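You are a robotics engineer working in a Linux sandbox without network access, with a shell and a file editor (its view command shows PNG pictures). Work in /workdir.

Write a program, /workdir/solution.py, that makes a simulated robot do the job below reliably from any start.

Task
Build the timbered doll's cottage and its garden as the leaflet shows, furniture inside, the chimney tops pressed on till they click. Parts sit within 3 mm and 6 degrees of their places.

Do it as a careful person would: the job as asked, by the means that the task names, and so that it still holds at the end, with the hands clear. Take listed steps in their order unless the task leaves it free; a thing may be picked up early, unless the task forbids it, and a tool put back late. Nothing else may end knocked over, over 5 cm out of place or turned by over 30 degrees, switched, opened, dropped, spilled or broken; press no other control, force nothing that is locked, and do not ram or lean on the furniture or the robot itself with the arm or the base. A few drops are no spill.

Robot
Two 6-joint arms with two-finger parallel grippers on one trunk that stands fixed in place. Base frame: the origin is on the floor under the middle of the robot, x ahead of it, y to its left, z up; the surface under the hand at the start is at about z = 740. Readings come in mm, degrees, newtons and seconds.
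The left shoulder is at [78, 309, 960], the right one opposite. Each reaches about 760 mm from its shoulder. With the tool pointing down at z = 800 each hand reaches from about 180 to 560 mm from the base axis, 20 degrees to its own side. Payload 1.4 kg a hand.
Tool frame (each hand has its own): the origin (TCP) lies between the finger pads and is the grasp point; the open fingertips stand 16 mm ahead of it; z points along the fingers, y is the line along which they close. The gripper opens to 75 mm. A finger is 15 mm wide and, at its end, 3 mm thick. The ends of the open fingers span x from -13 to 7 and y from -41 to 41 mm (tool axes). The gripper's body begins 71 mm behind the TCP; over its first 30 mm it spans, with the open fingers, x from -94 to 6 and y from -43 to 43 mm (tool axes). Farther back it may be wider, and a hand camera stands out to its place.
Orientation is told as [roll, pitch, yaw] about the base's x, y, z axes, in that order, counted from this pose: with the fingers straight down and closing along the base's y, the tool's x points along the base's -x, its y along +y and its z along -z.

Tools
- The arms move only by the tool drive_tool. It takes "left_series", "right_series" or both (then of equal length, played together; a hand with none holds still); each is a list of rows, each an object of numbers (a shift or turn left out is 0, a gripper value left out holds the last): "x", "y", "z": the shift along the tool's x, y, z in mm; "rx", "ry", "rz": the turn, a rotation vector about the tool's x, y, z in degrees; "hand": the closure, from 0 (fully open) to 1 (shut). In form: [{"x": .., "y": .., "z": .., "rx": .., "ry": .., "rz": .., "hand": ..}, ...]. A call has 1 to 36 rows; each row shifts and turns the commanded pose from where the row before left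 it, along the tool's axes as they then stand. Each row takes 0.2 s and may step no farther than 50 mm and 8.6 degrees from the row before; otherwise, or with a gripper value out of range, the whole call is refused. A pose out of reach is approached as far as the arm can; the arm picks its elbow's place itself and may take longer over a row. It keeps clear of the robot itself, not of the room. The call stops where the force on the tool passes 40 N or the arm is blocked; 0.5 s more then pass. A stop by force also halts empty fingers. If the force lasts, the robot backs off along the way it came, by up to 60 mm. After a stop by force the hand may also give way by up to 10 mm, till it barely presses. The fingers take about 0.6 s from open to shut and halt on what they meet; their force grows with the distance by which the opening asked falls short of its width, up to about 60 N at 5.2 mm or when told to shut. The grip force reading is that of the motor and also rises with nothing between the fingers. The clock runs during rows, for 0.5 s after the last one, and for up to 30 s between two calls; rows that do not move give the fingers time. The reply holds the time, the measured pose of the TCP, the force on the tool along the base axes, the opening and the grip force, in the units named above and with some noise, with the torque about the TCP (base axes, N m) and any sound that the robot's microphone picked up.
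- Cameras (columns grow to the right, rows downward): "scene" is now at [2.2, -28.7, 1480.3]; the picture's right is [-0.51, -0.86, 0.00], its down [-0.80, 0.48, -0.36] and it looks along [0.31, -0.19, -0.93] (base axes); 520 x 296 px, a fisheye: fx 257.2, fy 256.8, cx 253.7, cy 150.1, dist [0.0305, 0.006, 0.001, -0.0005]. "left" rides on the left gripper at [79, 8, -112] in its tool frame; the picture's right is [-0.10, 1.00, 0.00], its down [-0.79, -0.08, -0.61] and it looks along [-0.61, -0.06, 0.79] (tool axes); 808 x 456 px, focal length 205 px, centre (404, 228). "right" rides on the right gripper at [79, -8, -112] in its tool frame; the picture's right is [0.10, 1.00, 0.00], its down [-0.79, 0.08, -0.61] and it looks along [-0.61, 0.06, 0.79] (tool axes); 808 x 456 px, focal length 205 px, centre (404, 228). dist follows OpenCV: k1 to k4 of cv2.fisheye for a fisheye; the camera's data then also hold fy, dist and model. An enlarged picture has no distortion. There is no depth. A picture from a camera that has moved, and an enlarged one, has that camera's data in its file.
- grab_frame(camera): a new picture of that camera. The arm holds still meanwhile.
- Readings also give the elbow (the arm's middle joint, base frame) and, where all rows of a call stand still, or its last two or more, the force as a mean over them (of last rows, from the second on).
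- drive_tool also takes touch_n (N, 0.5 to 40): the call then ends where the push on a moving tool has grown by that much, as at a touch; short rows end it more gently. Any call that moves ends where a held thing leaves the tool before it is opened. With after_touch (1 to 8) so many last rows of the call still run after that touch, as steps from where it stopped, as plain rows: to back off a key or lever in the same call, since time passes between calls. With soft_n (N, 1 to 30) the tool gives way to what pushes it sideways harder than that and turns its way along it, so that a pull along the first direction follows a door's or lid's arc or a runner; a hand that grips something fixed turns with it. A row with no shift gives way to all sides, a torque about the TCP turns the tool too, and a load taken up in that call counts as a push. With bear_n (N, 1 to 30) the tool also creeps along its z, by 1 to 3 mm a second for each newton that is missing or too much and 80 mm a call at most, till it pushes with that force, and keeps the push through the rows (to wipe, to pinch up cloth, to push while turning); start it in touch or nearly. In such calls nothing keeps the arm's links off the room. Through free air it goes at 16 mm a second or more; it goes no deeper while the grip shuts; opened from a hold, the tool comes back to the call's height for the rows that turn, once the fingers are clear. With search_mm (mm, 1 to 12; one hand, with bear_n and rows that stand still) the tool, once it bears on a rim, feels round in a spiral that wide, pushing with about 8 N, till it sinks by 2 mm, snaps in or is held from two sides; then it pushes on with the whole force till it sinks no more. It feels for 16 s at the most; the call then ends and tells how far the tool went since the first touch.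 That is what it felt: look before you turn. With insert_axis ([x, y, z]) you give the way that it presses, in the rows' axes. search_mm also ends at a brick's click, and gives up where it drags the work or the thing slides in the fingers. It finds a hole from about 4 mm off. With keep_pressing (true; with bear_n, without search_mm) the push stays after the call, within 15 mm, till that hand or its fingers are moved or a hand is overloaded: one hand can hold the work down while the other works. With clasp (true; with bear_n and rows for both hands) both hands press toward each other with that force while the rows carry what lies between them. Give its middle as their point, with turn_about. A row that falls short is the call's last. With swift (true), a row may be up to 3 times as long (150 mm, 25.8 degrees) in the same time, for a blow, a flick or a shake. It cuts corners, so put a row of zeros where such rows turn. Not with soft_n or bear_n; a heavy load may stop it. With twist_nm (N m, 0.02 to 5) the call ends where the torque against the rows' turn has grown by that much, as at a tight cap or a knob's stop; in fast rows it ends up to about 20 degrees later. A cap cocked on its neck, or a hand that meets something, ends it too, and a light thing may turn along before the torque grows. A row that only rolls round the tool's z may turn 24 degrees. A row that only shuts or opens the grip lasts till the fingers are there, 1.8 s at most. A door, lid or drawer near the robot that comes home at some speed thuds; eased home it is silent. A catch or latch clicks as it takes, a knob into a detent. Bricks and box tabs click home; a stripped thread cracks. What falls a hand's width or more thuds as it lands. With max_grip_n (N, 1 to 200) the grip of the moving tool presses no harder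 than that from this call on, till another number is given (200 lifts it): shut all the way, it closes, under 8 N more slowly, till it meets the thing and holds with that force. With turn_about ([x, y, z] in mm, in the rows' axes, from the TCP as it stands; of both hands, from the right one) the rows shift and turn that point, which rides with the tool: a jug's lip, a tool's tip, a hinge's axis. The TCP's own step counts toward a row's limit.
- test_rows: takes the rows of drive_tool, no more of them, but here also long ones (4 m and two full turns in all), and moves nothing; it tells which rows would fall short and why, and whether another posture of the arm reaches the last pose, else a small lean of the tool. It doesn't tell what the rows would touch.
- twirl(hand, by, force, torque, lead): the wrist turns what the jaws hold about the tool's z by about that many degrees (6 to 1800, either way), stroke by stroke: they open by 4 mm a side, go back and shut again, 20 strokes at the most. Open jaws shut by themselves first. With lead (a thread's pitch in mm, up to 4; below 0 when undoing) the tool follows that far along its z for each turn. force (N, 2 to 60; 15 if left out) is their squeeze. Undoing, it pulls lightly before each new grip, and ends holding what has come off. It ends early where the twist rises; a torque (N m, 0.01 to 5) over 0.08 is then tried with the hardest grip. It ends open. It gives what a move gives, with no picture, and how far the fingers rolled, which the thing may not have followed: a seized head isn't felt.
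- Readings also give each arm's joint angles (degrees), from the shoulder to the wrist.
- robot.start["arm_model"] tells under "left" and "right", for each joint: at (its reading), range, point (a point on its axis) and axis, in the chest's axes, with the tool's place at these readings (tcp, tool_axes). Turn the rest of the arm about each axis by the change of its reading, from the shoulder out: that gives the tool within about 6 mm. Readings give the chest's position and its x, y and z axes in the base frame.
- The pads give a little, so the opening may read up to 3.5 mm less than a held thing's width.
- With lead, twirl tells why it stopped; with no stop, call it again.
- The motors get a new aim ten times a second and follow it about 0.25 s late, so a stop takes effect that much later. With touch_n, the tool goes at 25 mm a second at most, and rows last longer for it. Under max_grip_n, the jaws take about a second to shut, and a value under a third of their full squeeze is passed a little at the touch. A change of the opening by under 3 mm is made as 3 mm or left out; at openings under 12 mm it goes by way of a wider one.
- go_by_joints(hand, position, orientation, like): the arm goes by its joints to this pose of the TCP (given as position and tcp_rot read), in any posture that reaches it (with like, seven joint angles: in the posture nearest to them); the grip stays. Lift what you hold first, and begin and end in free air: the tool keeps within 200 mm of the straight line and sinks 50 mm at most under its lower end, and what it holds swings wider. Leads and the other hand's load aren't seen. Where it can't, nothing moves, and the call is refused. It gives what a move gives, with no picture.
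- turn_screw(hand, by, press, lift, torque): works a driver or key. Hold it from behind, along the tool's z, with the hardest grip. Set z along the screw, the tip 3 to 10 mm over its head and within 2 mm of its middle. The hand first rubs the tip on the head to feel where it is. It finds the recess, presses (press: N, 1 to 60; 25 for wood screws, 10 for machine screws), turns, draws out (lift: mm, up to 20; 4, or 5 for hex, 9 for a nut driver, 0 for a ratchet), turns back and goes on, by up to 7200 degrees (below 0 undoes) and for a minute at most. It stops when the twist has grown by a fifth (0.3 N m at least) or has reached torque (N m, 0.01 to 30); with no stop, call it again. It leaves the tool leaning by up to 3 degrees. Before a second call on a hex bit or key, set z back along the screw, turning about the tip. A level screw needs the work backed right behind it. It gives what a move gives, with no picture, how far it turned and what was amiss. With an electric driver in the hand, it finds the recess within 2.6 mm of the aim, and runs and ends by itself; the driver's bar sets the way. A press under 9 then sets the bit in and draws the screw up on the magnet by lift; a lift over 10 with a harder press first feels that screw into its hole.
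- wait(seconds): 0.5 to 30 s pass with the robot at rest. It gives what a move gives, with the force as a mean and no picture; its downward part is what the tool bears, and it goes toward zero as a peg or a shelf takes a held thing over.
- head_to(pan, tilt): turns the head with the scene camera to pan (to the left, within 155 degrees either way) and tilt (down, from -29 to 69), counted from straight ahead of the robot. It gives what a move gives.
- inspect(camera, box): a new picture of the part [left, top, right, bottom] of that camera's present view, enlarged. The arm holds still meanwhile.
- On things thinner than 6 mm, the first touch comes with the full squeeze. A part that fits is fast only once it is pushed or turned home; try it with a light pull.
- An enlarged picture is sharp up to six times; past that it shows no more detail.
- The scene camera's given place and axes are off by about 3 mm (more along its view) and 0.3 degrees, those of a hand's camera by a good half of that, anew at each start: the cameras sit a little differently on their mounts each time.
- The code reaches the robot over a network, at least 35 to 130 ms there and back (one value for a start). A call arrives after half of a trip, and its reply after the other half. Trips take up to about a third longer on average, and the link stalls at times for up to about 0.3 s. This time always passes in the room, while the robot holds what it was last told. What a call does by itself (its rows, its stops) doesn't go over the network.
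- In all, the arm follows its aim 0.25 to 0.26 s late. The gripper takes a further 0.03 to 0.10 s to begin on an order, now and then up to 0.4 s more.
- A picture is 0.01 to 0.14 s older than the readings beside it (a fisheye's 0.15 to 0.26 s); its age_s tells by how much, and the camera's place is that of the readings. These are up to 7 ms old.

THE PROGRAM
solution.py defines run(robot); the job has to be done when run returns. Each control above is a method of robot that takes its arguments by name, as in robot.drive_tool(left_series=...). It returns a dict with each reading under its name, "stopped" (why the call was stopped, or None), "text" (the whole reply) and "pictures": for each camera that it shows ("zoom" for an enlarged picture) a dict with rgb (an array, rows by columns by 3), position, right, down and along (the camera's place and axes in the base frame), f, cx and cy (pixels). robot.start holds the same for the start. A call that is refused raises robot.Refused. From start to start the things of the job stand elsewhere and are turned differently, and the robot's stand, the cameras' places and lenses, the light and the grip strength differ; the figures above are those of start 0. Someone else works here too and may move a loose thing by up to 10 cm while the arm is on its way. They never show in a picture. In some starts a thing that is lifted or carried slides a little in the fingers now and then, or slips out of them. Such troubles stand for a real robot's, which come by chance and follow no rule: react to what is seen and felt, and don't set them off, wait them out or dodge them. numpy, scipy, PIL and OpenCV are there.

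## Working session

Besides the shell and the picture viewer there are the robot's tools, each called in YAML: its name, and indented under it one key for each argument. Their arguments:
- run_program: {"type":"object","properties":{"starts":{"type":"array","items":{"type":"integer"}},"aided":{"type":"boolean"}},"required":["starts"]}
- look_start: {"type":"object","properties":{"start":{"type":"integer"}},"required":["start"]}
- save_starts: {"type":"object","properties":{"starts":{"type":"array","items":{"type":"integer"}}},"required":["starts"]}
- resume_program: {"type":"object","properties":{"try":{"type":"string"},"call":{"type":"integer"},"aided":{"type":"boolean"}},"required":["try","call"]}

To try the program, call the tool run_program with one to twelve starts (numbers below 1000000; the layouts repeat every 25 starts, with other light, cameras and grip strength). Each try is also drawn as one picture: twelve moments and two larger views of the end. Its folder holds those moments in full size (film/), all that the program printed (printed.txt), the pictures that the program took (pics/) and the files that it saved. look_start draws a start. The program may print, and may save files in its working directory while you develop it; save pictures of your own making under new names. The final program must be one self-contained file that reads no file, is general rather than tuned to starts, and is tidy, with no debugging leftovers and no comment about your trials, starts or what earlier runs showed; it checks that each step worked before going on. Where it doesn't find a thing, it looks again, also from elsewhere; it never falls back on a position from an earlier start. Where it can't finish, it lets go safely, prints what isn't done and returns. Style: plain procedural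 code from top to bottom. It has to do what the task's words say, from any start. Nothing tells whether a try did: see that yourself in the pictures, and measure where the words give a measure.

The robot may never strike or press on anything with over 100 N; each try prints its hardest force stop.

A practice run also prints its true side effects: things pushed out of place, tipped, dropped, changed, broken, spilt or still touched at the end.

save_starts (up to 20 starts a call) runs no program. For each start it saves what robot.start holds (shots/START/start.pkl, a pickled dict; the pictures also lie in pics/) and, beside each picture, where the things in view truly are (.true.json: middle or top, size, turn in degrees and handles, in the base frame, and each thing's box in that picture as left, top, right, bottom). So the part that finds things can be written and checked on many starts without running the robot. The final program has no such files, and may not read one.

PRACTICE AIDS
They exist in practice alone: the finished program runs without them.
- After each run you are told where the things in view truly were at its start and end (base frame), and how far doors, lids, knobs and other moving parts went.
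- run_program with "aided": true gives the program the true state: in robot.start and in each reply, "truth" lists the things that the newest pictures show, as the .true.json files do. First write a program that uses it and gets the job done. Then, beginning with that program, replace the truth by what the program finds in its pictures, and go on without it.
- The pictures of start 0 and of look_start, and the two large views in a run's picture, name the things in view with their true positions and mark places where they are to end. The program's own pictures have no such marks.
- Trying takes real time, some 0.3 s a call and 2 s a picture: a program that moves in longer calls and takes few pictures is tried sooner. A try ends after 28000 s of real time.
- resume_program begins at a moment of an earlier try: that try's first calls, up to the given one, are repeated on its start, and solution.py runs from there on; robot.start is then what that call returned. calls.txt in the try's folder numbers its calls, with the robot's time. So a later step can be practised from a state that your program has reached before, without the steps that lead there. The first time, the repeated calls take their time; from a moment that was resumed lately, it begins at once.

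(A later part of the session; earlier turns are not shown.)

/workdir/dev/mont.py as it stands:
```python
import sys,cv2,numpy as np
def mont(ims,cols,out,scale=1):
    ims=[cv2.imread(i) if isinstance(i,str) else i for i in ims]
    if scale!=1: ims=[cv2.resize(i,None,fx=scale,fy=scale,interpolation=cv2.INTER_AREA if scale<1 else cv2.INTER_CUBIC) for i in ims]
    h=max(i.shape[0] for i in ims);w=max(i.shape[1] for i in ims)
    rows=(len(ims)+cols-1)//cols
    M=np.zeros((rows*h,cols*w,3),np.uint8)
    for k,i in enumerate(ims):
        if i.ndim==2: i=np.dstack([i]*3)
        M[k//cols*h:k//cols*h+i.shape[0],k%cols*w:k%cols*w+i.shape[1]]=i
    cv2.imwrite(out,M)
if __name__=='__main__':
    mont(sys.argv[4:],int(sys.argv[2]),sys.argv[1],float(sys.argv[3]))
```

```bash
cd /workdir; cat src/f_move.py src/g_look.py
```

```text
# ---------------------------------------------------------------------------
# Moving
# ---------------------------------------------------------------------------

STIFFNESS = np.array([80, 80, 80, 20, 10, 10.0])  # of the joints, in newton metres per radian
SHOULDER_FRICTION = np.array([0, 0.7, 0, 0, 0, 0])  # degrees by which that joint trails its command
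FULL_OPENING = 75.0
RUN_UP = 18.0  # the way that the joints need to settle into a steady descent


class Mishap(Exception):
    """A step did not go as planned and has to be thought over."""


def note_reply(job, reply):
    for hand, arm in job["arms"].items():
        note_joints(arm, read_joints(arm, reply))
        arm["width"], arm["force"] = reply[hand + "_gripper_width"], np.array(reply[hand + "_force"])
    job["reply"] = reply
    job["clicks"] += "click" in reply["text"].lower()


def drive(job, hand, aims, still=1, opening=None, **options):
    """Takes the commanded pose through the aims, which are poses as the robot reckons them."""
    arm = job["arms"][hand]
    rows = rows_through(arm["aim"], aims) + [{"x": 0.0} for _ in range(still)]
    if opening is not None:
        rows[0]["hand"] = float(np.clip(1 - opening / FULL_OPENING, 0, 1))
    arm["aim"] = aims[-1] if aims else arm["aim"]
    for first in range(0, len(rows), 36):
        note_reply(job, job["robot"].drive_tool(**{hand + "_series": rows[first:first + 36]}, **options))
        DEBUG_call(job, hand, len(rows))
        if job["reply"]["stopped"]:
            arm["aim"], arm["bias"] = chain(arm, arm["q"])[0], np.zeros(6)
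            raise Mishap(f"the {hand} arm was stopped: {job['reply']['stopped']}")


def set_opening(job, hand, opening, **options):
    drive(job, hand, [], opening=opening, **options)


def eased(arm, a, b, pace):
    """Aims from the angles a to b that start and end gently, at most pace millimetres apart."""
    count = int(1.5 * max(np.linalg.norm((b - a) * LEVERS) / pace, np.abs(b - a).max() / 8)) + 1
    return [chain(arm, a + (b - a) * (3 - 2 * s) * s * s)[0] for s in np.arange(1, count + 1) / count]


def travel(job, hand, goal, opening=None):
    """Takes the arm to the angles goal through free air."""
    arm = job["arms"][hand]
    if np.abs(goal - arm["q"]).max() < 2 and opening is None:
        return
    path = plan_path(job, hand, goal)
    if path is None:
        raise Mishap(f"no clear way for the {hand} arm")
    path = [solve_joints(arm, arm["aim"])[0]] + path
    drive(job, hand, [T for a, b in zip(path, path[1:]) for T in eased(arm, a, b, 45 if arm["held"] else 70)], opening=opening)
    # The commanded pose is never told, and drifts from what the rows add up to: the readings draw it back.
    arm["aim"] = nudged(arm["aim"], 0.25 * twist_between(arm["aim"], chain(arm, arm["q"])[0]))
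    arm["bias"] = np.zeros(6)


def park(job, hand):
    travel(job, hand, job["arms"][hand]["park"])


def make_room(job, hand, tool):
    """Parks the other arm, unless it is well out of the way of a hand that goes to tool."""
    arm, around = job["arms"][hand], obstacles(arm_bodies(job["arms"][other_hand(hand)]))
    goal = joints_for(arm, tool)
    passed = [goal - [0, 12, 0, 0, 0, 0]] + [goal + share * (arm["q"] - goal) for share in (0, 0.2, 0.4, 0.6)]
    if any(arm_clearance(arm, around, q, FULL_OPENING, 50, load_of(arm)) < 40 for q in passed):
        park(job, other_hand(hand))


def aim_for(arm, tool, force=(0, 0, 0), heading=1):
    """The aim that holds the tool at a true pose and pushes with force, given how the arm has lately trailed.

    The heading is 1 if the shoulder sinks on the way there and -1 if it rises.
    """
    aim = nudged(chain(arm, joints_for(arm, tool) + heading * SHOULDER_FRICTION)[0], arm["bias"])
    if not np.any(force):
        return aim
    q = solve_joints(arm, aim)[0]
    _, P, A = chain(arm, q)
    torque = np.cross(A, aim[:3, 3] - P) @ force / 1000
    return chain(arm, q + np.degrees(torque / STIFFNESS))[0]


def aims_through(arm, tools):
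    shoulder = np.r_[arm["q"][1], [joints_for(arm, T)[1] for T in tools]]
    headings = np.clip(np.diff(shoulder) / 0.15, -1, 1)
    return [aim_for(arm, T, heading=heading) for T, heading in zip(tools, headings)]


def glide(job, hand, tools, **options):
    """Moves the tool through true poses."""
    drive(job, hand, aims_through(job["arms"][hand], tools), **options)


def line(a, b, step):
    """Poses from a to b, about step millimetres apart."""
    twist = twist_between(a, b)
    count = int(np.linalg.norm(twist[:3]) / step + np.degrees(np.linalg.norm(twist[3:])) / 6) + 1
    return [nudged(a, twist * (k + 1) / count) for k in range(count)]


def approach(job, hand, start, tool, gain=0.6):
    """Goes to start and on to tool at an even pace; learns from how far it ends from there, and returns that twist."""
    arm = job["arms"][hand]
    glide(job, hand, line(tool_of(arm), start, 10) + line(start, tool, 4.6))
    error = twist_between(tool_of(arm), tool)
    arm["bias"] = np.clip(arm["bias"] + gain * np.clip(error, -6, 6), *np.outer((-1, 1), [20] * 3 + [0.1] * 3))
    return error


def arrive(job, hand, tool, opening=None):
    """Takes the hand through free air to a true pose, coming down on it from above."""
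    make_room(job, hand, tool)
    travel(job, hand, joints_for(job["arms"][hand], tool) - [0, 3, 0, 0, 0, 0], opening)
    approach(job, hand, shifted(tool, RUN_UP * Z), tool, 0.9)


def relax(job, hand):
    """Takes the strain off an arm by commanding the pose that it is in."""
    arm = job["arms"][hand]
    drive(job, hand, [chain(arm, arm["q"])[0]], still=0)


def backed(tool, distance):
    return tool @ pose(-distance * Z)


# ---------------------------------------------------------------------------
# Looking
# ---------------------------------------------------------------------------

UNSEEN = [(shape([block(TABLE_FRONT, 80, -500, 500, 0, 85, MASK)], 999), np.eye(4))]  # where parts not yet found may be


def scenery(job, without=()):
    """All that is known to be there; the fixed bodies come first."""
    return FIXED + part_bodies(job, without) + [body for arm in job["arms"].values() for body in arm_bodies(arm)]


def set_gain(view, bodies):
    """Estimates the picture's brightness and colour cast from the known bodies in it."""
    pixels = np.mgrid[5:view["size"][0]:18, 5:view["size"][1]:18].reshape(2, -1).T.astype(float)
    depth, colour, normal = cast(bodies, view["T"][:3, 3], rays(view, pixels))
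    known = np.isfinite(depth) & (colour[:, 0] > 0)
    if known.sum() > 20:
        view["gain"] = np.median(sample(view, pixels[known]) / lit(colour, normal[:, 2:])[known], axis=0).clip(0.15, 4)


def zoom_box(pixels, size, least):
    """A box of the picture around pixels, shaped like least and no smaller."""
    pixels = np.clip(pixels, 0, size)
    half = np.minimum(np.array(least) / 2 * max(1.0, (np.ptp(pixels, axis=0) / least).max()), size / 2)
    middle = np.clip((pixels.min(0) + pixels.max(0)) / 2, half, size - half)
    return [int(v) for v in np.r_[middle - half, middle + half]]


def hand_picture(job, hand, points=None):
    """A view from a hand's camera, enlarged around points if there are any, as the arm's model places it."""
    arm = job["arms"][hand]
    T = camera_model(arm, arm["q"], arm["errors"])[0]
    if points is None:
        return make_view(job["robot"].grab_frame(camera=hand)["pictures"][hand], T)
    wide = dict(arm["lens"], T=T)
    box = zoom_box(project(wide, points)[0], wide["size"], wide["size"] / 6)
    return make_view(job["robot"].inspect(camera=hand, box=box)["pictures"]["zoom"], T)


def look(job, hand, points=None):
    """Takes a view with a hand's camera and places it by the fixed things in it, which teaches the arm's model."""
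    arm, view, bodies = job["arms"][hand], hand_picture(job, hand, points), scenery(job)
    H = camera_model(arm, arm["q"], arm["errors"])[1]
    cov = H @ arm["doubt"] @ H.T + MODEL_NOISE
    set_gain(view, bodies)
    blur = view["f"] * (np.sqrt(np.trace(cov[:3, :3])) / 250 + np.sqrt(np.trace(cov[3:, 3:])))
    search = int(min(40, 2 * blur)) if blur > 5 else 0
    loose = cov + spread(3, 1)
    T, sure, found = fit([view], bodies, range(len(FIXED)), view["T"], loose, True, (8, 5, 3, 2)[not search:], search)
    view["found"] = found
    if found > (0.5 if search else 0.3):
        learn_arm(arm, arm["q"], T, sure + MODEL_NOISE)
        view["T"] = nudged(T, sure @ np.linalg.solve(sure + cov, twist_between(T, view["T"])))
        set_gain(view, bodies)
    return view


def fisheye_pixels(picture, points):
    local = apply(inverse(camera_pose(picture)), points)
    radius = np.hypot(local[..., 0], local[..., 1]) + 1e-9
    angle = np.arctan2(radius, local[..., 2])
    bent = angle * (1 + sum(k * angle ** (2 * n + 2) for n, k in enumerate(picture["dist"])))
    return [picture["cx"], picture["cy"]] + local[..., :2] * (bent / radius)[..., None] * [picture["f"], picture["fy"]]


def scene_picture(job, points):
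    """An enlarged view of points from the head's camera."""
    wide = job["overview"]
    pixels = fisheye_pixels(wide, apply(job["kit"] @ inverse(job["eye"]), points))
    box = zoom_box(pixels, np.array(np.shape(wide["rgb"])[1::-1]), (86, 86))
    picture = job["robot"].inspect(camera="scene", box=box)["pictures"]["zoom"]
    view = make_view(picture, job["eye"] @ inverse(job["kit"]) @ camera_pose(picture))
    set_gain(view, scenery(job))
    return view


def box_corners(low, high):
    return np.array([(x, y, z) for x in (low[0], high[0]) for y in (low[1], high[1]) for z in (low[2], high[2])], float)


def find_kit(job):
    """Finds the lawn, and by it the kit's frame."""
    robot = job["robot"]
    note_reply(job, robot.head_to(pan=0, tilt=60))
    job["overview"] = wide = robot.grab_frame(camera="scene")["pictures"]["scene"]
    grid = np.stack(np.meshgrid(np.arange(150, 900, 3.0), np.arange(-500, 500, 3.0), [762.0], indexing="ij"), -1)[:, :, 0]
    plan = cv2.remap(np.asarray(wide["rgb"], np.float32), fisheye_pixels(wide, grid).astype(np.float32), None, cv2.INTER_LINEAR)
    green = np.log(plan[..., 1] + 10) - np.log(plan[..., [0, 2]] + 10).mean(-1)
    lawn = (green > np.median(green) + 0.2).astype(np.float32)
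    score = 2 * cv2.boxFilter(lawn, -1, (83, 57), normalize=False) - cv2.boxFilter(lawn, -1, (95, 69), normalize=False)
    job["kit"] = pose(grid[np.unravel_index(score.argmax(), score.shape)] + [28, 0, -LAWN_Z])
    view = scene_picture(job, box_corners((-200, -180, 0), (70, 180, 70)))
    T, _, found = fit([view], FIXED, range(len(FIXED)), view["T"], spread(15, 1.5), True, (8, 5, 3, 2), 20)
    job["kit"] = job["kit"] @ view["T"] @ inverse(T)
    for arm in job["arms"].values():
        arm["kit"] = inverse(job["kit"])
    return found > 0.5


def view_candidates(arm, target):
    """Tool poses from which the hand's camera sees target above its fingers, and the camera's places."""
    azimuth, elevation, distance, roll = (a.ravel() for a in np.meshgrid(
        np.arange(0, 360, 15), (25, 40, 55, 70, 85), (170, 230, 300, 380), np.arange(0, 360, 30)))
    frames = Rotation.from_euler("ZYZ", np.c_[azimuth, 90 + elevation, roll], degrees=True).as_matrix()
    places = target - frames[:, :, 2] * distance[:, None]
    tools = []
    for raised in (-14, -30):
        cameras = np.tile(np.eye(4), (len(frames), 1, 1))
        cameras[:, :3, :3], cameras[:, :3, 3] = frames @ turn(X, raised), places
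        tools.append(cameras @ inverse(mount_of(arm)))
    return np.concatenate(tools), np.tile(places, (2, 1))


def go_to_view(job, hand, points, dislike, keep_off=()):
    """Takes a hand to where its camera sees points; dislike rates directions from them. Tells whether it could."""
    arm, target = job["arms"][hand], points.mean(0)
    tools, places = view_candidates(arm, target)
    q, cost = rough_joints(arm, tools)
    away = np.linalg.norm(places - target, axis=1)
    cost = cost + dislike(unit(places - target)) + (away / 300) ** 2 + np.linalg.norm((q - arm["q"]) * LEVERS, axis=1) / 900
    cost[(tools[:, 2, 3] < 40) | (away < 1.3 * np.ptp(points, axis=0).max())] = np.inf
    around = tuple(np.concatenate(pair) for pair in zip(surroundings(job, hand), obstacles(FIXED[:1] + list(keep_off))))
    others = FIXED + part_bodies(job) + arm_bodies(job["arms"][other_hand(hand)]) + [(TRUNK, arm["kit"])]
    options = []
    for k in np.argsort(cost)[:400]:
        if cost[k] == np.inf or options and cost[k] > min(options)[0] or len(options) > 40:
            break
        if arm_clearance(arm, around, q[k], arm["width"], 30, load_of(arm)) >= 25:
            hidden = (1 - cast(others, places[k], points - places[k])[0]) * away[k] > 3
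            options.append((cost[k] + 5 * hidden.mean(), k))
    for _, k in sorted(options)[:3]:
        if plan_path(job, hand, q[k]) is not None:
            travel(job, hand, q[k])
            return True
    return False


def from_direction(direction):
    return lambda directions: 8 * (1 - directions @ unit(direction))


def calibrate_mount(job, hand):
    """Finds how the camera sits on the hand, from the open fingers in its picture."""
    arm = job["arms"][hand]
    fingers = list(zip(FINGER_SHAPES, finger_poses(np.eye(4), arm["width"])))
    view = hand_picture(job, hand, apply(tool_of(arm), box_corners((-10, -50, -25), (10, 50, 22))))
    view["T"] = arm["mount"]
    T, _, found = fit([view], fingers + [(PALM_MASK, np.eye(4))], (0, 1), arm["mount"], spread(2, 0.02), True, (12, 8, 5, 3), 20)
    if found > 0.4:
        arm["mount"] = T
        arm["doubt"][MOUNT, MOUNT] = spread(0.3, 0.17)


def calibrate_arm(job, hand):
    """Looks at the cottage's base from several sides, till the arm's model foretells what is seen."""
    side = 1 if hand == "left" else -1
    base = box_corners((-110, -125, LAWN_Z), (55, 125, LAWN_Z + 5))
    for direction in ((-0.5, 0.3, 1), (-1, 0.2, 0.8), (-0.3, 1, 0.8), (-0.7, -0.3, 1), (-0.7, 0.7, 0.6), (0, 0.3, 1)):
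        if go_to_view(job, hand, base, from_direction(np.multiply(direction, (1, side, 1))), UNSEEN):
            look(job, hand)
            look(job, hand, base)
```

```bash
cd /workdir; cat src/h_find.py
```

```text
# ---------------------------------------------------------------------------
# Finding parts: trying many poses against what the known things leave unexplained
# ---------------------------------------------------------------------------

ASPECTS = unit(np.c_[np.cos(2.39996 * np.arange(200)), np.sin(2.39996 * np.arange(200)),
                     np.tan(np.arcsin(np.linspace(-0.995, 0.995, 200)))])
TABLE_TOP = shape([block(TABLE_FRONT + 3, 500, -600, 600, -30, TABLE_Z, TABLE)], 999)
BACKDROP = shape([block(-3000, 3000, -3000, 3000, -60, -40, MASK), EASEL], 999)


def tone(colours):
    """Brightness and two measures of hue."""
    colours = np.maximum(colours, 0)
    light = colours.mean(-1)
    red, green, blue = np.moveaxis(colours, -1, 0) / (light + 12)
    return np.stack([np.log(light + 12), red - blue, 2 * green - red - blue], -1).astype(np.float32)


def mismatch(seen, expected):
    """How badly tones agree; shade is forgiven more than hue."""
    d = seen - expected
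    return np.log1p((d[..., 0] / np.where(d[..., 0] < 0, 0.5, 0.25)) ** 2 + (d[..., 1] / 0.11) ** 2 + (d[..., 2] / 0.11) ** 2)


def weigh(view, bodies, scale):
    """Adds to a view its tones, how badly bodies explain them, and the depth of those, at scale pixels a cell."""
    pixels = np.mgrid[:view["size"][1]:scale, :view["size"][0]:scale][::-1].transpose(1, 2, 0).astype(float)
    bodies = bodies + [(TABLE_TOP, np.eye(4)), (BACKDROP, np.eye(4))]
    depth, colour, normal = cast(bodies, view["T"][:3, 3], rays(view, pixels.reshape(-1, 2)))
    depth = np.where((colour[:, 0] > 0) & np.isfinite(depth), depth, 0).reshape(pixels.shape[:2]).astype(np.float32)
    seen, expected = tone(sample(view, pixels) / view["gain"]), tone(lit(colour, normal[:, 2:])).reshape(pixels.shape[:2] + (3,))
    miss = np.min([mismatch(seen, np.roll(expected, (a, b), (0, 1))) for a in (-1, 0, 1) for b in (-1, 0, 1)], 0)
    depth[cv2.erode(depth, np.ones((5, 5))) == 0] = 0
    depth[[0, -1]] = depth[:, [0, -1]] = 0
    return dict(view, scale=scale, evidence=np.dstack([seen, np.minimum(miss, 2.5), depth]),
                level=(normal[:, 2].reshape(depth.shape) > 0.5) & (depth > 0))


def aspects_of(kind):
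    """For each of the directions: points of a kind that show from there, their colours and normals, and its area."""
    if "aspects" not in kind:
        found, dice = [], np.random.default_rng(0)
        for direction in ASPECTS:
            across = unit(np.cross(direction, (0.01, 0.02, 1)))
            frame = np.array([across, np.cross(direction, across), direction])
            corners = kind["shape"]["points"] @ frame.T
            low, span = corners.min(0), np.ptp(corners, axis=0)
            spots = (low + span * np.c_[(np.mgrid[:20, :20].reshape(2, -1).T + dice.random((400, 2))) / 20, np.full(400, 0.5)]) @ frame
            origin = kind["middle"] + 3000 * direction
            depth, colour, normal = cast([(kind["shape"], np.eye(4))], origin, spots - origin)
            hits = np.flatnonzero(np.isfinite(depth))
            k = hits[np.linspace(0, len(hits) - 1, 110).astype(int)]
            found.append((origin + (spots - origin)[k] * depth[k, None], colour[k], normal[k],
                          span[0] * span[1] * len(hits) / 400))
        kind["aspects"] = [np.array(column, np.float32) for column in zip(*found)]
    return kind["aspects"]


def rests_of(kind, firmness=0.1):
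    """The ways in which a kind of part lies on a flat top without tipping, as poses with its middle over the origin."""
    planes, rests, marks = ConvexHull(kind["shape"]["points"]).equations, [], []
    heights = -(planes[:, :3] @ kind["middle"] + planes[:, 3])
    for normal, height in sorted(zip(planes[:, :3], heights), key=lambda face: face[1]):
        slant = planes[:, :3] @ normal
        margin = ((heights - height * slant) / np.sqrt(1.00001 - slant ** 2))[slant < 0.9999].min()
        rolls = not kind["turns"] and abs(normal[2]) < 0.5
        if margin > (0.1 if rolls else firmness) * height and all(mark @ normal < 0.98 for mark in marks):
            marks += [turn(Z, angle) @ normal for angle in kind["turns"] or range(0, 360, 10)]
            R = turn(np.cross(normal, -Z) + 1e-6 * X, angle_between(normal, -Z))
            rests.append(pose(height * Z - R @ kind["middle"], R))
    return np.array(rests)


def dropped(kind, poses, ground):
    """The poses moved up or down till they touch the ground."""
    points = spread_out(poses, kind["skin"][::1 + len(kind["skin"]) // 250])
    poses[:, 2, 3] += (ground.ravel()[cells_of(points)] - points[..., 2]).max(1)
    return poses


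def support_for(kind, poses, views):
    """For each pose, how much better the views are explained with the part there, and over what area it shows."""
    points, colours, normals, areas = aspects_of(kind)
    R, middles = poses[:, :3, :3].astype(np.float32), poses[:, :3, :3] @ kind["middle"] + poses[:, :3, 3]
    total, shown = np.zeros(len(poses)), np.zeros(len(poses))
    for view in views:
        aspect = (np.einsum("ijk,ij->ik", R, view["T"][:3, 3] - middles) @ ASPECTS.T).argmax(1)
        M = (inverse(view["T"]) @ poses).astype(np.float32)
        local = points[aspect] @ M[:, :3, :3].transpose(0, 2, 1) + M[:, None, :3, 3]
        rows, columns = view["evidence"].shape[:2]
        u, v = (np.clip((view["centre"][k] + view["f"] * local[..., k] / np.maximum(local[..., 2], 1)) / view["scale"] + 0.5,
                        0, last).astype(int) for k, last in enumerate((columns - 1, rows - 1)))
        seen = view["evidence"].reshape(-1, 5)[v * columns + u]
        expected = tone(lit(colours[aspect], normals[aspect] @ R[:, 2, :, None]))
        visible = (local[..., 2] < seen[..., 4] + 4) & (local[..., 2] > 20)
        total += ((seen[..., 3] - np.minimum(mismatch(seen[..., :3], expected), 2.5)) * visible).mean(1) * areas[aspect]
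        shown += visible.mean(1) * areas[aspect]
    return total, shown


def jostled(kind, poses, twists):
    """Poses shifted, and turned about the part's middle."""
    middles = poses[:, :3, :3] @ kind["middle"] + poses[:, :3, 3]
    moved = poses.copy()
    moved[:, :3, :3] = Rotation.from_rotvec(twists[:, 3:]).as_matrix() @ poses[:, :3, :3]
    moved[:, :3, 3] = middles + twists[:, :3] - moved[:, :3, :3] @ kind["middle"]
    return moved


def climb(poses, rate, vary):
    """Improves poses by trial, giving up the worse ones as it goes. Returns the best few and their rating."""
    ratings = rate(poses)
    for count, step in ((150, 1), (100, 1), (70, 0.8), (50, 0.6), (36, 0.5), (26, 0.4), (20, 0.3), (16, 0.2), (12, 0.15), (12, 0.1)):
        best = np.argsort(-ratings)[:count]
        poses, ratings, tries = poses[best], ratings[best], 600 // count
        varied = vary(np.repeat(poses, tries, 0), step)
        rated = rate(varied).reshape(-1, tries)
        better = np.flatnonzero(rated.max(1) > ratings)
        poses[better], ratings[better] = varied[better * tries + rated.argmax(1)[better]], rated.max(1)[better]
    best = np.argsort(-ratings)
    return poses[best], ratings[best]


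def search_table(kind, view, cells, ground, dice):
    """Likely poses of a lying or standing part in some cells of a weighed view, and how much each explains."""
    points, colours, _, _ = aspects_of(kind)
    rests, count = np.r_[rests_of(kind), np.eye(4)[None]], 8000
    evidence = view["evidence"].reshape(-1, 5)
    cell = dice.choice(np.flatnonzero(cells), count)
    rest, spot = dice.integers(len(rests), size=count), dice.integers(points.shape[1], size=count)
    aspect = (rests[:, 2, :3] @ ASPECTS.T).argmax(1)[rest]
    best = np.argsort(mismatch(evidence[cell, :3], tone(lit(colours[aspect, spot], 1))) - evidence[cell, 3] + dice.random(count))[:2000]
    poses = jostled(kind, rests[rest[best]], np.outer(dice.uniform(0, 2 * np.pi, len(best)), np.eye(6)[5]))
    anchors = np.einsum("ijk,ik->ij", poses[:, :3, :3], points[aspect, spot][best]) + poses[:, :3, 3]
    sight = rays(view, np.c_[np.divmod(cell[best], view["evidence"].shape[1])][:, ::-1] * view["scale"])
    origin = view["T"][:3, 3]
    poses[:, :3, 3] += origin + sight * (anchors[:, 2:] - origin[2]) / np.minimum(sight[:, 2:], -0.01) - anchors

    def rate(trials):
        total, _ = support_for(kind, trials, [view])
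        tilt = 1 - (trials[:, 2, :3] @ level.T).max(1)
        return total - np.abs(total) * np.minimum(0.5 * tilt, 0.2)

    def vary(trials, step):
        twists = dice.normal(0, step, (len(trials), 6)) * np.r_[[1.5 + kind["size"] / 12] * 3, 0.15, 0.15, 0.3]
        twists[:, 3:5] *= dice.random((len(trials), 1)) < 0.35
        return dropped(kind, jostled(kind, trials, twists), ground)

    level = np.concatenate([variants(kind, rest)[:, 2, :3] for rest in rests])
    return climb(dropped(kind, poses, ground), rate, vary)


def oddities(view):
    """The unexplained patches of a weighed view, largest first: their areas, cells and points in space."""
    depth = view["evidence"][..., 4]
    odd = np.uint8((view["evidence"][..., 3] > 1.1) & view["level"])
    count, labels = cv2.connectedComponents(cv2.morphologyEx(odd, cv2.MORPH_OPEN, np.ones((3, 3))))
    patches = []
    for label in range(1, count):
        cells = labels == label
        area = ((depth[cells] * view["scale"] / view["f"]) ** 2).sum()
        if area > 70:
            points = view["T"][:3, 3] + rays(view, np.argwhere(cells)[:, ::-1] * view["scale"]) * depth[cells][:, None]
            patches.append({"area": area, "cells": cells, "points": points})
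    return sorted(patches, key=lambda patch: -patch["area"])


def fit_part(kind, views, bodies, T, cov, reaches=(8, 5, 3, 2), search=0):
    return fit(views, bodies + [(kind["shape"], T)], [len(bodies)], T, cov, reaches=reaches, search=search)


def fit_lying(kind, views, bodies, T, ground):
    """Fits a part that rests on the ground; if it is nearly flat, it is taken to be flat."""
    T, _, found = fit_part(kind, views, bodies, T, spread((3, 3, 1.5), (4, 4, 6)), (14, 8, 5, 3))
    ups = np.concatenate([variants(kind, rest)[:, 2, :3] for rest in [*rests_of(kind), np.eye(4)]])
    up = ups[(ups @ T[2, :3]).argmax()]
    if not kind["turns"]:
        up = np.r_[unit(T[2, :2]) * np.hypot(*up[:2]), up[2]]
    slant = angle_between(T[:3, :3] @ up, Z)
    flat = dropped(kind, turned(T, turn(np.cross(T[:3, :3] @ up, Z), slant), apply(T, kind["middle"]))[None], ground)[0]
    if slant < 6 and gap(flat, T)[0] < 5:
        flat, _, flat_found = fit_part(kind, views, bodies, flat, spread((3, 3, 0.15), (0.3, 0.3, 4)))
        if flat_found > found - 0.05:
            return flat, flat_found
    return T, found


def look_alikes(kind, T):
    """T, and T turned end for end where that changes a kind but little."""
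    if len(kind["turns"]) == 2:
        return [T]
    return [T, turned(T, turn(T[:3, 2] if kind["turns"] else T[:3, 0], 180), apply(T, kind["centre"]))]


def identify(job, view, patch, names, bodies, ground):
    """Which of the kinds named explains a patch of a weighed view best, and how it lies; None if none does well."""
    view = dict(view, evidence=view["evidence"].copy())
    elsewhere = cv2.dilate(np.uint8(patch["cells"]), np.ones((15, 15))) == 0
    view["evidence"][elsewhere & view["level"], 3] *= 0.4
    trials = []
    for name in names:
        kind, areas = KINDS[name], aspects_of(KINDS[name])[3]
        if np.median(areas) / 6 < patch["area"] < areas.max() * 4:
            poses, ratings = search_table(kind, view, patch["cells"], ground, job["dice"])
            trials += [(ratings[k], name, T) for k, T in enumerate(poses)
                       if all(gap(T, same)[1] > 15 for better in poses[:k] for alike in look_alikes(kind, better)
                              for same in variants(kind, alike))]
    trials.sort(key=lambda trial: -trial[0])
    results = []
    for rating, name, guess in trials[:3]:
        kind = KINDS[name]
        for T in look_alikes(kind, guess) if rating > 0.8 * trials[0][0] else ():
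            T, found = fit_lying(kind, [view], bodies, T, ground)
            (total,), (shown,) = support_for(kind, T[None], [view])
            whole = area_from(kind, T, view)
            DEBUG("      ", name, "%.0f %.0f q %.2f shown %.2f found %.2f" % (rating, total, total / (shown + 1), shown / whole, found), T[:3, 3], T[2, :3])
            if found > 0.4 and total > 0.5 * shown and shown > 0.55 * whole:
                results.append((total * (0.5 + found) * (1 + 0.15 * (T[2, 2] > 0.85)), name, T))
    return max(results, key=lambda result: result[0])[1:] if results else None


def missing_parts(job):
    return [part for part in job["parts"] if part["T"] is None and not part["hand"]]


def take_stock(job, hand, region):
    """Brings what is known of the loose parts in a region up to date, from where a hand's camera stands."""
    overview, passed = look(job, hand, region), []
    scale = int(np.clip(overview["f"] / np.linalg.norm(overview["T"][:3, 3] - region.mean(0)) * 1.6, 2, 4))
    lying = [part for part in job["parts"] if part["T"] is not None and not part["hand"] and not part["done"]]
    view = weigh(overview, scenery(job, lying), scale)
    for part in lying:
        if within(region, part["T"][:3, 3]) and is_gone(job, part, view):
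            DEBUG("   gone", part["kind"], part["T"][:3, 3])
            DEBUG_view(overview, scenery(job, [part]), part, "gone")
            part["T"] = None
    for name, x, y, _, _ in HOLDERS:
        part, T = next((part for part in missing_parts(job) if part["kind"] == name), None), flat_pose(x, y)
        if part and within(region, T[:3, 3]) and all(gap(T, there)[0] > 10 for _, there in part_bodies(job)):
            part["T"] = T if edges_found(KINDS[name], overview, scenery(job), T) > 0.55 else None
    view = None
    while missing_parts(job):
        view = view or weigh(overview, scenery(job), scale)
        patches = [patch for patch in oddities(view) if within(region, patch["points"].mean(0))
                   and all(np.linalg.norm(patch["points"].mean(0) - spot) > 8 for spot in passed)]
        if not patches:
            return
        points = patches[0]["points"]
        passed.append(points.mean(0))
        DEBUG("   patch %.0f" % patches[0]["area"], passed[-1])
        margin = 10 + 0.25 * np.ptp(points, axis=0).max()
        bodies = scenery(job)
        close = hand_picture(job, hand, box_corners(points.min(0) - [margin, margin, 0], points.max(0) + [margin, margin, 0]))
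        close["T"] = overview["T"]
        exposure = np.median(sample(close, project(close, points)[0]) / (sample(overview, project(overview, points)[0]) + 1e-3))
        close = weigh(dict(close, gain=overview["gain"] * exposure), bodies, 4)
        patch = min(oddities(close), key=lambda patch: np.linalg.norm(patch["points"] - passed[-1], axis=1).min(), default=None)
        found = patch and identify(job, close, patch, {part["kind"] for part in missing_parts(job)}, bodies, ground_of(job))
        if found:
            part = min((part for part in missing_parts(job) if part["kind"] == found[0]),
                       key=lambda part: np.linalg.norm(part["seen at"] - found[1][:3, 3]))
            part.update({"T": found[1], "seen at": found[1][:3, 3], "right way up": False})
            DEBUG("   found", part["kind"], part["T"][:3, 3], part["T"][2, :3], "%.0f" % yaw_of(part["T"]))
            DEBUG_view(close, bodies, part, "found")
            view = None


def within(corners, point):
    return (point[:2] > corners.min(0)[:2]).all() and (point[:2] < corners.max(0)[:2]).all()


def area_from(kind, T, view):
    return aspects_of(kind)[3][(ASPECTS @ apply(inverse(T), view["T"][:3, 3])).argmax()]


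def edges_found(kind, view, bodies, T):
    return fit_part(kind, [view], bodies, T, spread(1, 1), (3, 2))[2]


def is_gone(job, part, view):
    """Whether a view that was weighed without a part is better explained so, and lacks the part's edges."""
    kind, T = KINDS[part["kind"]], part["T"]
    (total,), (shown,) = support_for(kind, T[None], [view])
    pixels = shown * (view["f"] / project(view, T[:3, 3])[1]) ** 2
    return (shown > 0.6 * area_from(kind, T, view) and pixels > 200 and total < -0.3 * shown
            and edges_found(kind, view, scenery(job, [part]), T) < 0.3)


def survey(job, wanted, near):
    """Looks over the table, beginning near a place, till the wanted parts are found; tells whether they were."""
    for direction in ((0, 0, 1), (-0.5, 0.5, 1), (-0.5, -0.5, 1), (0.3, 0, 1)):
        for y in sorted((390, 200, 0, -200, -390), key=lambda y: abs(y - near[1])):
            if all(part["T"] is not None for part in wanted):
                return True
            hand = "left" if y + job["kit"][1, 3] > -20 else "right"
            park(job, other_hand(hand))
            if go_to_view(job, hand, box_corners((-200, y - 80, 0), (-20, y + 80, 1)), from_direction(direction), UNSEEN):
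                take_stock(job, hand, box_corners((-300, y - 130, 0), (80, y + 130, 1)))
    return all(part["T"] is not None for part in wanted)
```

```bash
cd /workdir; cat src/i_work.py src/y_run.py; cat dev/lib.py
```

```text
# ---------------------------------------------------------------------------
# Taking, passing and fitting parts
# ---------------------------------------------------------------------------

def corners_of(kind, T, margin=4.0):
    return apply(T, box_corners(kind["shape"]["low"].min(0) - margin, kind["shape"]["high"].max(0) + margin))


def nearest_variant(kind, T, like):
    """The pose that puts a part where T does and is most like the pose like."""
    if not kind["turns"]:
        R = T[:3, :3].T @ like[:3, :3]
        return T @ flat_pose(0, 0, 0, np.degrees(np.arctan2(R[1, 0] - R[0, 1], R[0, 0] + R[1, 1])))
    return min(variants(kind, T), key=lambda variant: gap(variant, like)[1])


def foot_errors(kind, T, goal):
    """How far the corners of a part's underside are beside their places at the most, and how far above them."""
    points = kind["shape"]["points"]
    foot = box_corners(points[points[:, 2] < 3].min(0), points[points[:, 2] < 3].max(0)) * [1, 1, 0] * bool(kind["turns"])
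    errors = apply(T, foot) - apply(goal, foot)
    return np.linalg.norm(errors[:, :2], axis=1).max(), errors[:, 2].max()


def opening_for(job, part, hand, tool, width):
    """How wide the fingers may be opened around a part without meeting anything."""
    around = surroundings(job, hand, [part])
    rooms = {extra: clearance(around, finger_points(tool, width + extra), 3) for extra in (12, 9, 6)}
    return next(width + extra for extra, room in rooms.items() if room > rooms[6] - 0.3)


def holds(job, part):
    return job["arms"][part["hand"]]["width"] > max(part["width"] - 4.5, 0.6)


def note_held(job, part, hand, leg, tool):
    """Notes that a hand has shut on a part, having aimed for the pose tool."""
    slide = twist_between(np.eye(4), inverse(tool) @ tool_of(job["arms"][hand])) * [1, 0, 1, 0, 1, 0]
    job["arms"][hand]["held"] = part
    part.update({"hand": hand, "T": None, "in hand": inverse(leg["G"] @ nudged(np.eye(4), slide)), "width": leg["width"],
                 "pad": leg["pad"], "expected": leg["expected"]})


def note_free(job, part, T):
    part.update({"seen at": part_pose(job, part)[:3, 3], "T": T})
    job["arms"][part["hand"]]["held"], part["hand"] = None, None


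def close_on(job, hand, tool, width):
    """Slides the open fingers over a part to the true pose tool, and shuts them; tells whether they hold it."""
    arm = job["arms"][hand]
    approach(job, hand, backed(tool, BACK_OFF + 6), backed(tool, 20))
    for tolerance in (1.2, 1.5, 1.8, 4):
        error = approach(job, hand, backed(tool, 16), tool)
        DEBUG("   close_on", error[:3], np.degrees(error[3:]))
        if "out of reach" in job["reply"]["text"]:
            break
        if np.linalg.norm(error[:3]) < tolerance:
            set_opening(job, hand, 0)
            DEBUG("   grip", arm["width"], width, job["reply"][hand + "_grasp_force"])
            return max(width - 4.5, 0.6) < arm["width"] < width + 2
    return False


def lift(job, hand, rise):
    """Raises the tool straight up, and then further from the shoulder."""
    arm, tool = job["arms"][hand], tool_of(job["arms"][hand])
    aims = aims_through(arm, line(tool, shifted(tool, rise * Z), 7)) if rise else [arm["aim"]]
    q = solve_joints(arm, aims[-1])[0]
    drive(job, hand, aims + eased(arm, q, q - [0, 3.5, 0, 0, 0, 0], 30), still=0)


def withdraw(job, hand, opening):
    """Opens the fingers and draws them back."""
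    tool = tool_of(job["arms"][hand])
    set_opening(job, hand, opening)
    glide(job, hand, line(tool, shifted(backed(tool, BACK_OFF), 3 * Z), 7))


def take(job, part, leg):
    """Picks a part up, unless a last look shows that it does not lie as was thought."""
    hand, kind, thought = leg["hand"], KINDS[part["kind"]], part["T"]
    opening = opening_for(job, part, hand, leg["tool"], leg["width"])
    arrive(job, hand, backed(leg["tool"], BACK_OFF), opening)
    take_stock(job, hand, corners_of(kind, thought, 90))
    if part["T"] is not thought:
        return
    view, bodies = look(job, hand, corners_of(kind, thought, 8)), scenery(job, [part])
    T, _, found = fit_part(kind, [view], bodies, thought, spread((2.5, 2.5, 0.6), (1.5, 1.5, 4)), (16, 10, 6, 3))
    part["T"] = T if found > 0.4 else None
    DEBUG("   last look %.2f" % found, twist_between(thought, T)[:3], np.degrees(twist_between(thought, T)[3:]))
    DEBUG_view(view, bodies, dict(part, T=T), "take")
    if part["T"] is None or gap(T, thought)[0] > 5 or gap(T, thought)[1] > 8:
        return
    tool = T @ inverse(thought) @ leg["tool"]
    part["tried"].append((hand, tool))
    if not close_on(job, hand, tool, leg["width"]):
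        withdraw(job, hand, opening)
        return
    note_held(job, part, hand, leg, tool)
    lift(job, hand, rise_at(part, T))


def find_in_hand(job, part, views, bodies):
    """Where a part that has slid or turned between the pads may be now."""
    kind, tool, dice = KINDS[part["kind"]], tool_of(job["arms"][part["hand"]]), job["dice"]
    views = [weigh(view, bodies, 4) for view in views]

    def vary(trials, step):
        slide = dice.normal(0, step, (len(trials), 3))
        return jostled(kind, trials, np.c_[4 * slide[:, :2] @ tool[:3, [0, 2]].T, 0.2 * slide[:, 2:] * tool[:3, 1]])

    seeds = vary(np.tile(part_pose(job, part), (1500, 1, 1)), 2.5)
    return climb(seeds, lambda trials: support_for(kind, trials, views)[0], vary)[0][0]


def measure_held(job, part, hands, points=np.zeros((0, 3))):
    """Finds how a held part sits in the hand, from views that also take in points; returns the views."""
    kind, T = KINDS[part["kind"]], part_pose(job, part)
    if not holds(job, part):
        raise Mishap(f"the {part['kind']} has slipped out")
    views, bodies = [look(job, hand, np.r_[corners_of(kind, T), points]) for hand in hands], scenery(job, [part])
    seen, cov, found = fit_part(kind, views, bodies, T, spread(2, 2), (14, 8, 5, 3, 2))
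    if found < 0.4:
        views = [look(job, hand, np.r_[corners_of(kind, T, 25), points]) for hand in hands]
        again = fit_part(kind, views, bodies, find_in_hand(job, part, views, bodies), spread(2, 3), (14, 8, 5, 3, 2))
        DEBUG("   searched in hand %.2f -> %.2f" % (found, again[2]))
        seen, cov, found = again if again[2] > found + 0.15 else (seen, cov, found)
    DEBUG("   held %.2f" % found, ["%.2f" % v["found"] for v in views], twist_between(T, seen)[:3], np.degrees(twist_between(T, seen)[3:]), "sd", np.sqrt(np.diag(cov))[:3])
    DEBUG_view(views, bodies, dict(part, T=seen), "held")
    if found < 0.3:
        raise Mishap(f"the {part['kind']} cannot be made out in the hand")
    part["in hand"] = inverse(tool_of(job["arms"][part["hand"]])) @ seen
    return views


def let_go(job, part):
    hand = part["hand"]
    relax(job, hand)
    opening = opening_for(job, part, hand, tool_of(job["arms"][hand]), part["width"])
    note_free(job, part, part_pose(job, part))
    withdraw(job, hand, opening)


def set_down(job, part, leg):
    """Puts a held part on the mat, to be taken anew."""
    hand = part["hand"]
    arm = job["arms"][hand]
    arrive(job, hand, shifted(leg["tool"], 18 * Z))
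    measure_held(job, part, [hand])
    tool = leg["T"] @ inverse(part["in hand"])
    if gap(tool, leg["tool"])[0] > 6 or gap(tool, leg["tool"])[1] > 8:
        return
    approach(job, hand, shifted(tool, 24 * Z), shifted(tool, 6 * Z))
    drive(job, hand, [aim_for(arm, T) for T in line(shifted(tool, 6 * Z), tool, 3)] + [aim_for(arm, tool, -2 * Z)])
    let_go(job, part)
    part["T"] = leg["T"]
    lift(job, hand, 0)


def hand_over(job, part, leg):
    """Passes a held part to the other hand."""
    giver, taker = part["hand"], other_hand(part["hand"])
    thought, width = part["in hand"], part["width"]
    park(job, taker)
    travel(job, giver, joints_for(job["arms"][giver], leg["T"] @ inverse(thought)))
    grip = leg["turn"] @ leg["G"]
    travel(job, taker, joints_for(job["arms"][taker], backed(part_pose(job, part) @ grip, 65)), leg["width"] + 12)
    approach(job, taker, backed(part_pose(job, part) @ grip, 62), backed(part_pose(job, part) @ grip, 45), 0.9)
    measure_held(job, part, [taker, giver])
    if gap(thought, part["in hand"])[0] > 4 or gap(thought, part["in hand"])[1] > 6:
        return
    tool = part_pose(job, part) @ grip
    if not close_on(job, taker, tool, leg["width"]):
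        withdraw(job, taker, leg["width"] + 12)
        return
    job["arms"][giver]["held"] = None
    note_held(job, part, taker, leg, tool)
    withdraw(job, giver, width + 12)
    glide(job, giver, line(tool_of(job["arms"][giver]), backed(tool_of(job["arms"][giver]), 30), 15), still=0)
    park(job, giver)


def call_watcher(job, part, points):
    """Brings the free hand's camera to see points from another side than the holding hand's; returns the hands that see."""
    hand, helper = part["hand"], other_hand(part["hand"])
    own = unit(((tool_of(job["arms"][hand]) @ job["arms"][hand]["mount"])[:3, 3] - points.mean(0)) * [1, 1, 0])
    hands = [hand] + [helper] * go_to_view(job, helper, points, lambda sides: 4 * (sides @ own) ** 2 + 2.5 * sides[:, 2] ** 2)
    for seeing in hands:
        look(job, seeing)
    return hands


def measure_bearer(job, part, views):
    bearer = bearer_of(job, part)
    if bearer:
        T, _, found = fit_part(KINDS[bearer["kind"]], views, scenery(job, [bearer]), bearer["T"], spread(0.8, 0.5), (8, 5, 3, 2))
        DEBUG("   bearer %.2f" % found, twist_between(bearer["goal"], T)[:3], np.degrees(twist_between(bearer["goal"], T)[3:]))
        bearer["T"] = T if found > 0.4 else bearer["T"]


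def fit_in(job, part, leg):
    """Lowers a held part into its place, guided by the cameras, and lets it go."""
    hand, kind, depth = part["hand"], KINDS[part["kind"]], part["depth"]
    arm, lean = job["arms"][hand], turn(np.cross(leg["tool"][:3, 1], Z), leg["lean"])

    def place(sunk):
        goal = nearest_variant(kind, goal_of(job, part), leg["T"])
        return pose(goal[:3, 3] + (depth - sunk) * Z, lean @ goal[:3, :3])

    def tool(sunk):
        return place(sunk) @ inverse(part["in hand"])

    def measure():
        measure_bearer(job, part, measure_held(job, part, hands, mouth))

    def errors(sunk):
        return foot_errors(kind, part_pose(job, part), place(sunk))

    def lower(start, end, newtons):
        aims = [aim_for(arm, T) for T in line(tool(start), tool(end), 4)]
        drive(job, hand, aims + [aim_for(arm, tool(end), -Z * newtons * share) for share in (0.5, 1)])
        DEBUG("   lowered to", end, "errors %.2f %.2f" % errors(end), arm["force"])

    planned, mouth = tool(0), corners_of(kind, place(0), 6) * [1, 1, 0] + (place(0)[2, 3] + 2) * Z
    arrive(job, hand, tool(-12))
    hands = call_watcher(job, part, np.r_[mouth, corners_of(kind, place(-4), 0)])
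    measure()
    if gap(planned, tool(0))[0] > 6 or gap(planned, tool(0))[1] > 7:
        return
    first = min(leg["sunk"], 8)
    for attempt in range(12):
        for rehearsal in range(6):
            approach(job, hand, tool(-4 - RUN_UP), tool(-4))
            DEBUG("   hover %.2f %.2f" % errors(-4))
            if errors(-4)[0] < 0.5 + 0.1 * rehearsal and abs(errors(-4)[1]) < 3:
                break
        measure()
        DEBUG("   aligned %.2f %.2f" % errors(-4))
        if errors(-4)[0] < 0.9 + 0.05 * attempt:
            lower(-4, first, 3)
            measure()
            DEBUG("   entered %.2f %.2f" % errors(first))
            if errors(first)[1] < (first - 2.5 if leg["lean"] or part["kind"] in CLICKING else 1.3 + 0.25 * (first - 3)):
                break
    else:
        lift(job, hand, 15)
        raise Mishap(f"the {part['kind']} does not go in")
    if leg["sunk"] > first:
        lower(first, leg["sunk"], 3)
    clicks = job["clicks"]
    for newtons in (8, 13, 18, 23, 28, 33) if part["kind"] in CLICKING else ():
        drive(job, hand, [aim_for(arm, tool(depth), -Z * newtons)], still=2)
        DEBUG("   pushed", newtons, "errors %.2f %.2f" % errors(depth), arm["force"], job["clicks"])
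        if job["clicks"] > clicks:
            break
    let_go(job, part)
    part["T"] = nearest_variant(kind, goal_of(job, part), leg["T"])
    check_placed(job, part, hands)
    lift(job, hand, 0)


def check_placed(job, part, hands):
    """Measures how a part that was let go sits, and marks it done if that is well."""
    kind, bodies = KINDS[part["kind"]], scenery(job, [part])
    views = [look(job, hand, corners_of(kind, part["T"], 8)) for hand in hands]
    T, _, found = fit_part(kind, views, bodies, part["T"], spread(2, 2), (14, 8, 5, 3, 2))
    off, angle = gap(T, nearest_variant(kind, goal_of(job, part), T))
    DEBUG("   placed %.2f off %.2f angle %.2f" % (found, off, angle), T[:3, 3] - part["goal"][:3, 3])
    DEBUG_view(views, bodies, dict(part, T=T), "placed")
    part["T"] = T if found > 0.35 else None
    part["done"] = found > 0.35 and off < 2 and angle < 3.5


# ---------------------------------------------------------------------------
# The job
# ---------------------------------------------------------------------------

def new_job(robot):
    job = {"robot": robot, "arms": {hand: make_arm(robot.start, hand) for hand in HANDS}, "parts": [], "clicks": 0,
           "dice": np.random.default_rng(0), "eye": np.eye(4), "kit": pose((520, 0, 749))}
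    holders = list(HOLDERS)
    for name, goal, depth in STEPS:
        holder = next((holder for holder in holders if holder[0] == name), None)
        job["parts"].append({"kind": name, "goal": goal, "depth": depth, "hand": None, "done": False, "seen at": np.zeros(3),
                             "tried": [], "T": flat_pose(*holders.pop(holders.index(holder))[1:3]) if holder else None})
    for arm, side in zip(job["arms"].values(), (1, -1)):
        arm["kit"] = inverse(job["kit"])
        arm["park"] = solve_joints(arm, pose((200, 420 * side, 980), turn(Z, 30 * side) @ DOWN))[0]
    return job


def get_bearings(job):
    """Finds the kit, learns the arms' errors and finds the loose parts."""
    for hand, arm in job["arms"].items():
        drive(job, hand, eased(arm, arm["q"], arm["park"], 70))
    find_kit(job)
    for hand in HANDS:
        calibrate_mount(job, hand)
        calibrate_arm(job, hand)
        park(job, hand)
    DEBUG_save(job, "calibrated")


def recover(job):
    """After a mishap: notes what has slipped from the fingers and frees the hands."""
    for hand, arm in job["arms"].items():
        if arm["held"] and not holds(job, arm["held"]):
            note_free(job, arm["held"], None)
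        if arm_clearance(arm, surroundings(job, hand), arm["q"], arm["width"], 10, load_of(arm)) < 5:
            lift(job, hand, 15)


def build_in(job, part):
    """Gets one part into its place; tells whether that worked."""
    for _ in range(8):
        try:
            if part["T"] is None and not part["hand"] and not survey(job, [part], part["seen at"]):
                return False
            leg = next_leg(job, part)
            DEBUG_leg(job, part, leg)
            if leg is None:
                return False
            {"take": take, "table": set_down, "hand": hand_over, "goal": fit_in}[leg["to"]](job, part, leg)
            if part["done"]:
                return True
        except Mishap as mishap:
            print(f"{part['kind']}: {mishap}")
            DEBUG("   MISHAP", mishap)
            recover(job)
    return False


def build(job):
    survey(job, missing_parts(job), (0, 500))
    DEBUG_save(job, "surveyed")
    for part in job["parts"]:
        if not part["done"]:
            if not build_in(job, part):
                print("Not done:", ", ".join(part["kind"] for part in job["parts"] if not part["done"]))
                break
            DEBUG_save(job, part["kind"])
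    for hand in HANDS:
        park(job, hand)


def run(robot):
    job = new_job(robot)
    get_bearings(job)
    build(job)
import glob,pickle,sys,time,os
for _k in('OMP','OPENBLAS','MKL'): os.environ[_k+'_NUM_THREADS']='1'
for _f in sorted(glob.glob('/workdir/src/[a-y]_*.py')): exec(compile(open(_f).read(),_f,'exec'))
cv2.setNumThreads(1);np.set_printoptions(precision=2,suppress=True,linewidth=160)
def render(view,bodies,step=1):
    w,h=view['size'];g=np.mgrid[0:h:step,0:w:step];px=np.c_[g[1].ravel(),g[0].ravel()].astype(float)
    out=np.concatenate([(lambda r:lit(r[1],r[2][:,2:]))(cast(bodies,view['T'][:3,3],rays(view,px[i:i+20000]))) for i in range(0,len(px),20000)])
    return out.reshape(g.shape[1:]+(3,))
def bgr(im,gamma=1): return np.ascontiguousarray((255*(np.clip(im,0,255)/255.)**gamma).astype(np.uint8)[...,::-1])
def overlay(view,bodies,wanted=None,scale=2,gamma=.75,crop=None):
    im=cv2.resize(bgr(view['image'],gamma),None,fx=scale,fy=scale,interpolation=cv2.INTER_CUBIC)
    e=visible_edges(view,bodies,range(len(bodies)) if wanted is None else wanted,pitch=2,most=4000)
    if len(e['at']):
        px=project(view,edge_points(e,bodies))[0]
        off,q=edge_matches(view,e,px,3);r,w=pick_matches(off,q,np.zeros(len(px)),1.)
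        for p,ww in zip(px,w):
            cv2.circle(im,tuple(int(v) for v in ((p+.5)*scale-.5)*16),12,(255,255,0) if ww>.1 else (255,0,255),-1,cv2.LINE_AA,4)
    if crop is not None:
        c=(project(view,np.array(crop[0],float))[0]*scale).astype(int);r=crop[1]
        im=cv2.getRectSubPix(im,(2*r,2*r),(float(c[0]),float(c[1])))
    return im
from mont import mont
def ortho(views,z,x0,x1,y0,y1,s=2.,grid=50):
    xs=np.arange(x1,x0,-1/s);ys=np.arange(y1,y0,-1/s)
    G=np.stack(np.broadcast_arrays(xs[:,None],ys[None,:],z),-1);out=np.zeros(G.shape,np.float32);best=np.zeros(G.shape[:2])
    for v in views:
        px,d=project(v,G);m=np.minimum(px,v['size']-1-px).min(-1);im=cv2.remap(v['image'],px.astype(np.float32),None,cv2.INTER_LINEAR)
        k=(m>best)&(d>0);out[k]=im[k];best[k]=m[k]
    im=bgr(out,.8)
    if grid:
        for x in range(int(x0//grid+1)*grid,int(x1),grid): cv2.putText(im,str(x),(0,int((x1-x)*s)+4),0,.4,(255,0,0));cv2.line(im,(35,int((x1-x)*s)),(45,int((x1-x)*s)),(255,0,0))
        for y in range(int(y0//grid+1)*grid,int(y1),grid): cv2.putText(im,str(y),(int((y1-y)*s)-10,10),0,.4,(255,0,0));cv2.line(im,(int((y1-y)*s),14),(int((y1-y)*s),24),(255,0,0))
        for x in range(int(x0//grid+1)*grid,int(x1),grid):
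            for y in range(int(y0//grid+1)*grid,int(y1),grid): cv2.drawMarker(im,(int((y1-y)*s),int((x1-x)*s)),(255,0,0),0,5)
    return im
def planeview(view,T,a,b,c,val,ra,rb,s=6.,grid=10,gamma=.6):
    """rectify on plane coord c=val of frame T; image right = axis a, image up = axis b"""
    u=np.arange(ra[0],ra[1],1/s);w=np.arange(rb[1],rb[0],-1/s);G=np.zeros((len(w),len(u),3));G[...,a]=u[None];G[...,b]=w[:,None];G[...,c]=val
    px=project(view,apply(T,G))[0];im=bgr(cv2.remap(view['image'],px.astype(np.float32),None,cv2.INTER_CUBIC),gamma)
    for x in range(int(ra[0]//grid+1)*grid,int(ra[1]),grid):
        cv2.putText(im,str(x),(int((x-ra[0])*s)-8,10),0,.35,(255,0,0))
        for y in range(int(rb[0]//grid+1)*grid,int(rb[1]),grid):
            cv2.drawMarker(im,(int((x-ra[0])*s),int((rb[1]-y)*s)),(0,0,255),0,4);cv2.putText(im,str(y),(0,int((rb[1]-y)*s)+4),0,.35,(255,0,0))
    return im
exec(compile(open('/workdir/dev/debug.py').read(),'/workdir/dev/debug.py','exec'))
```

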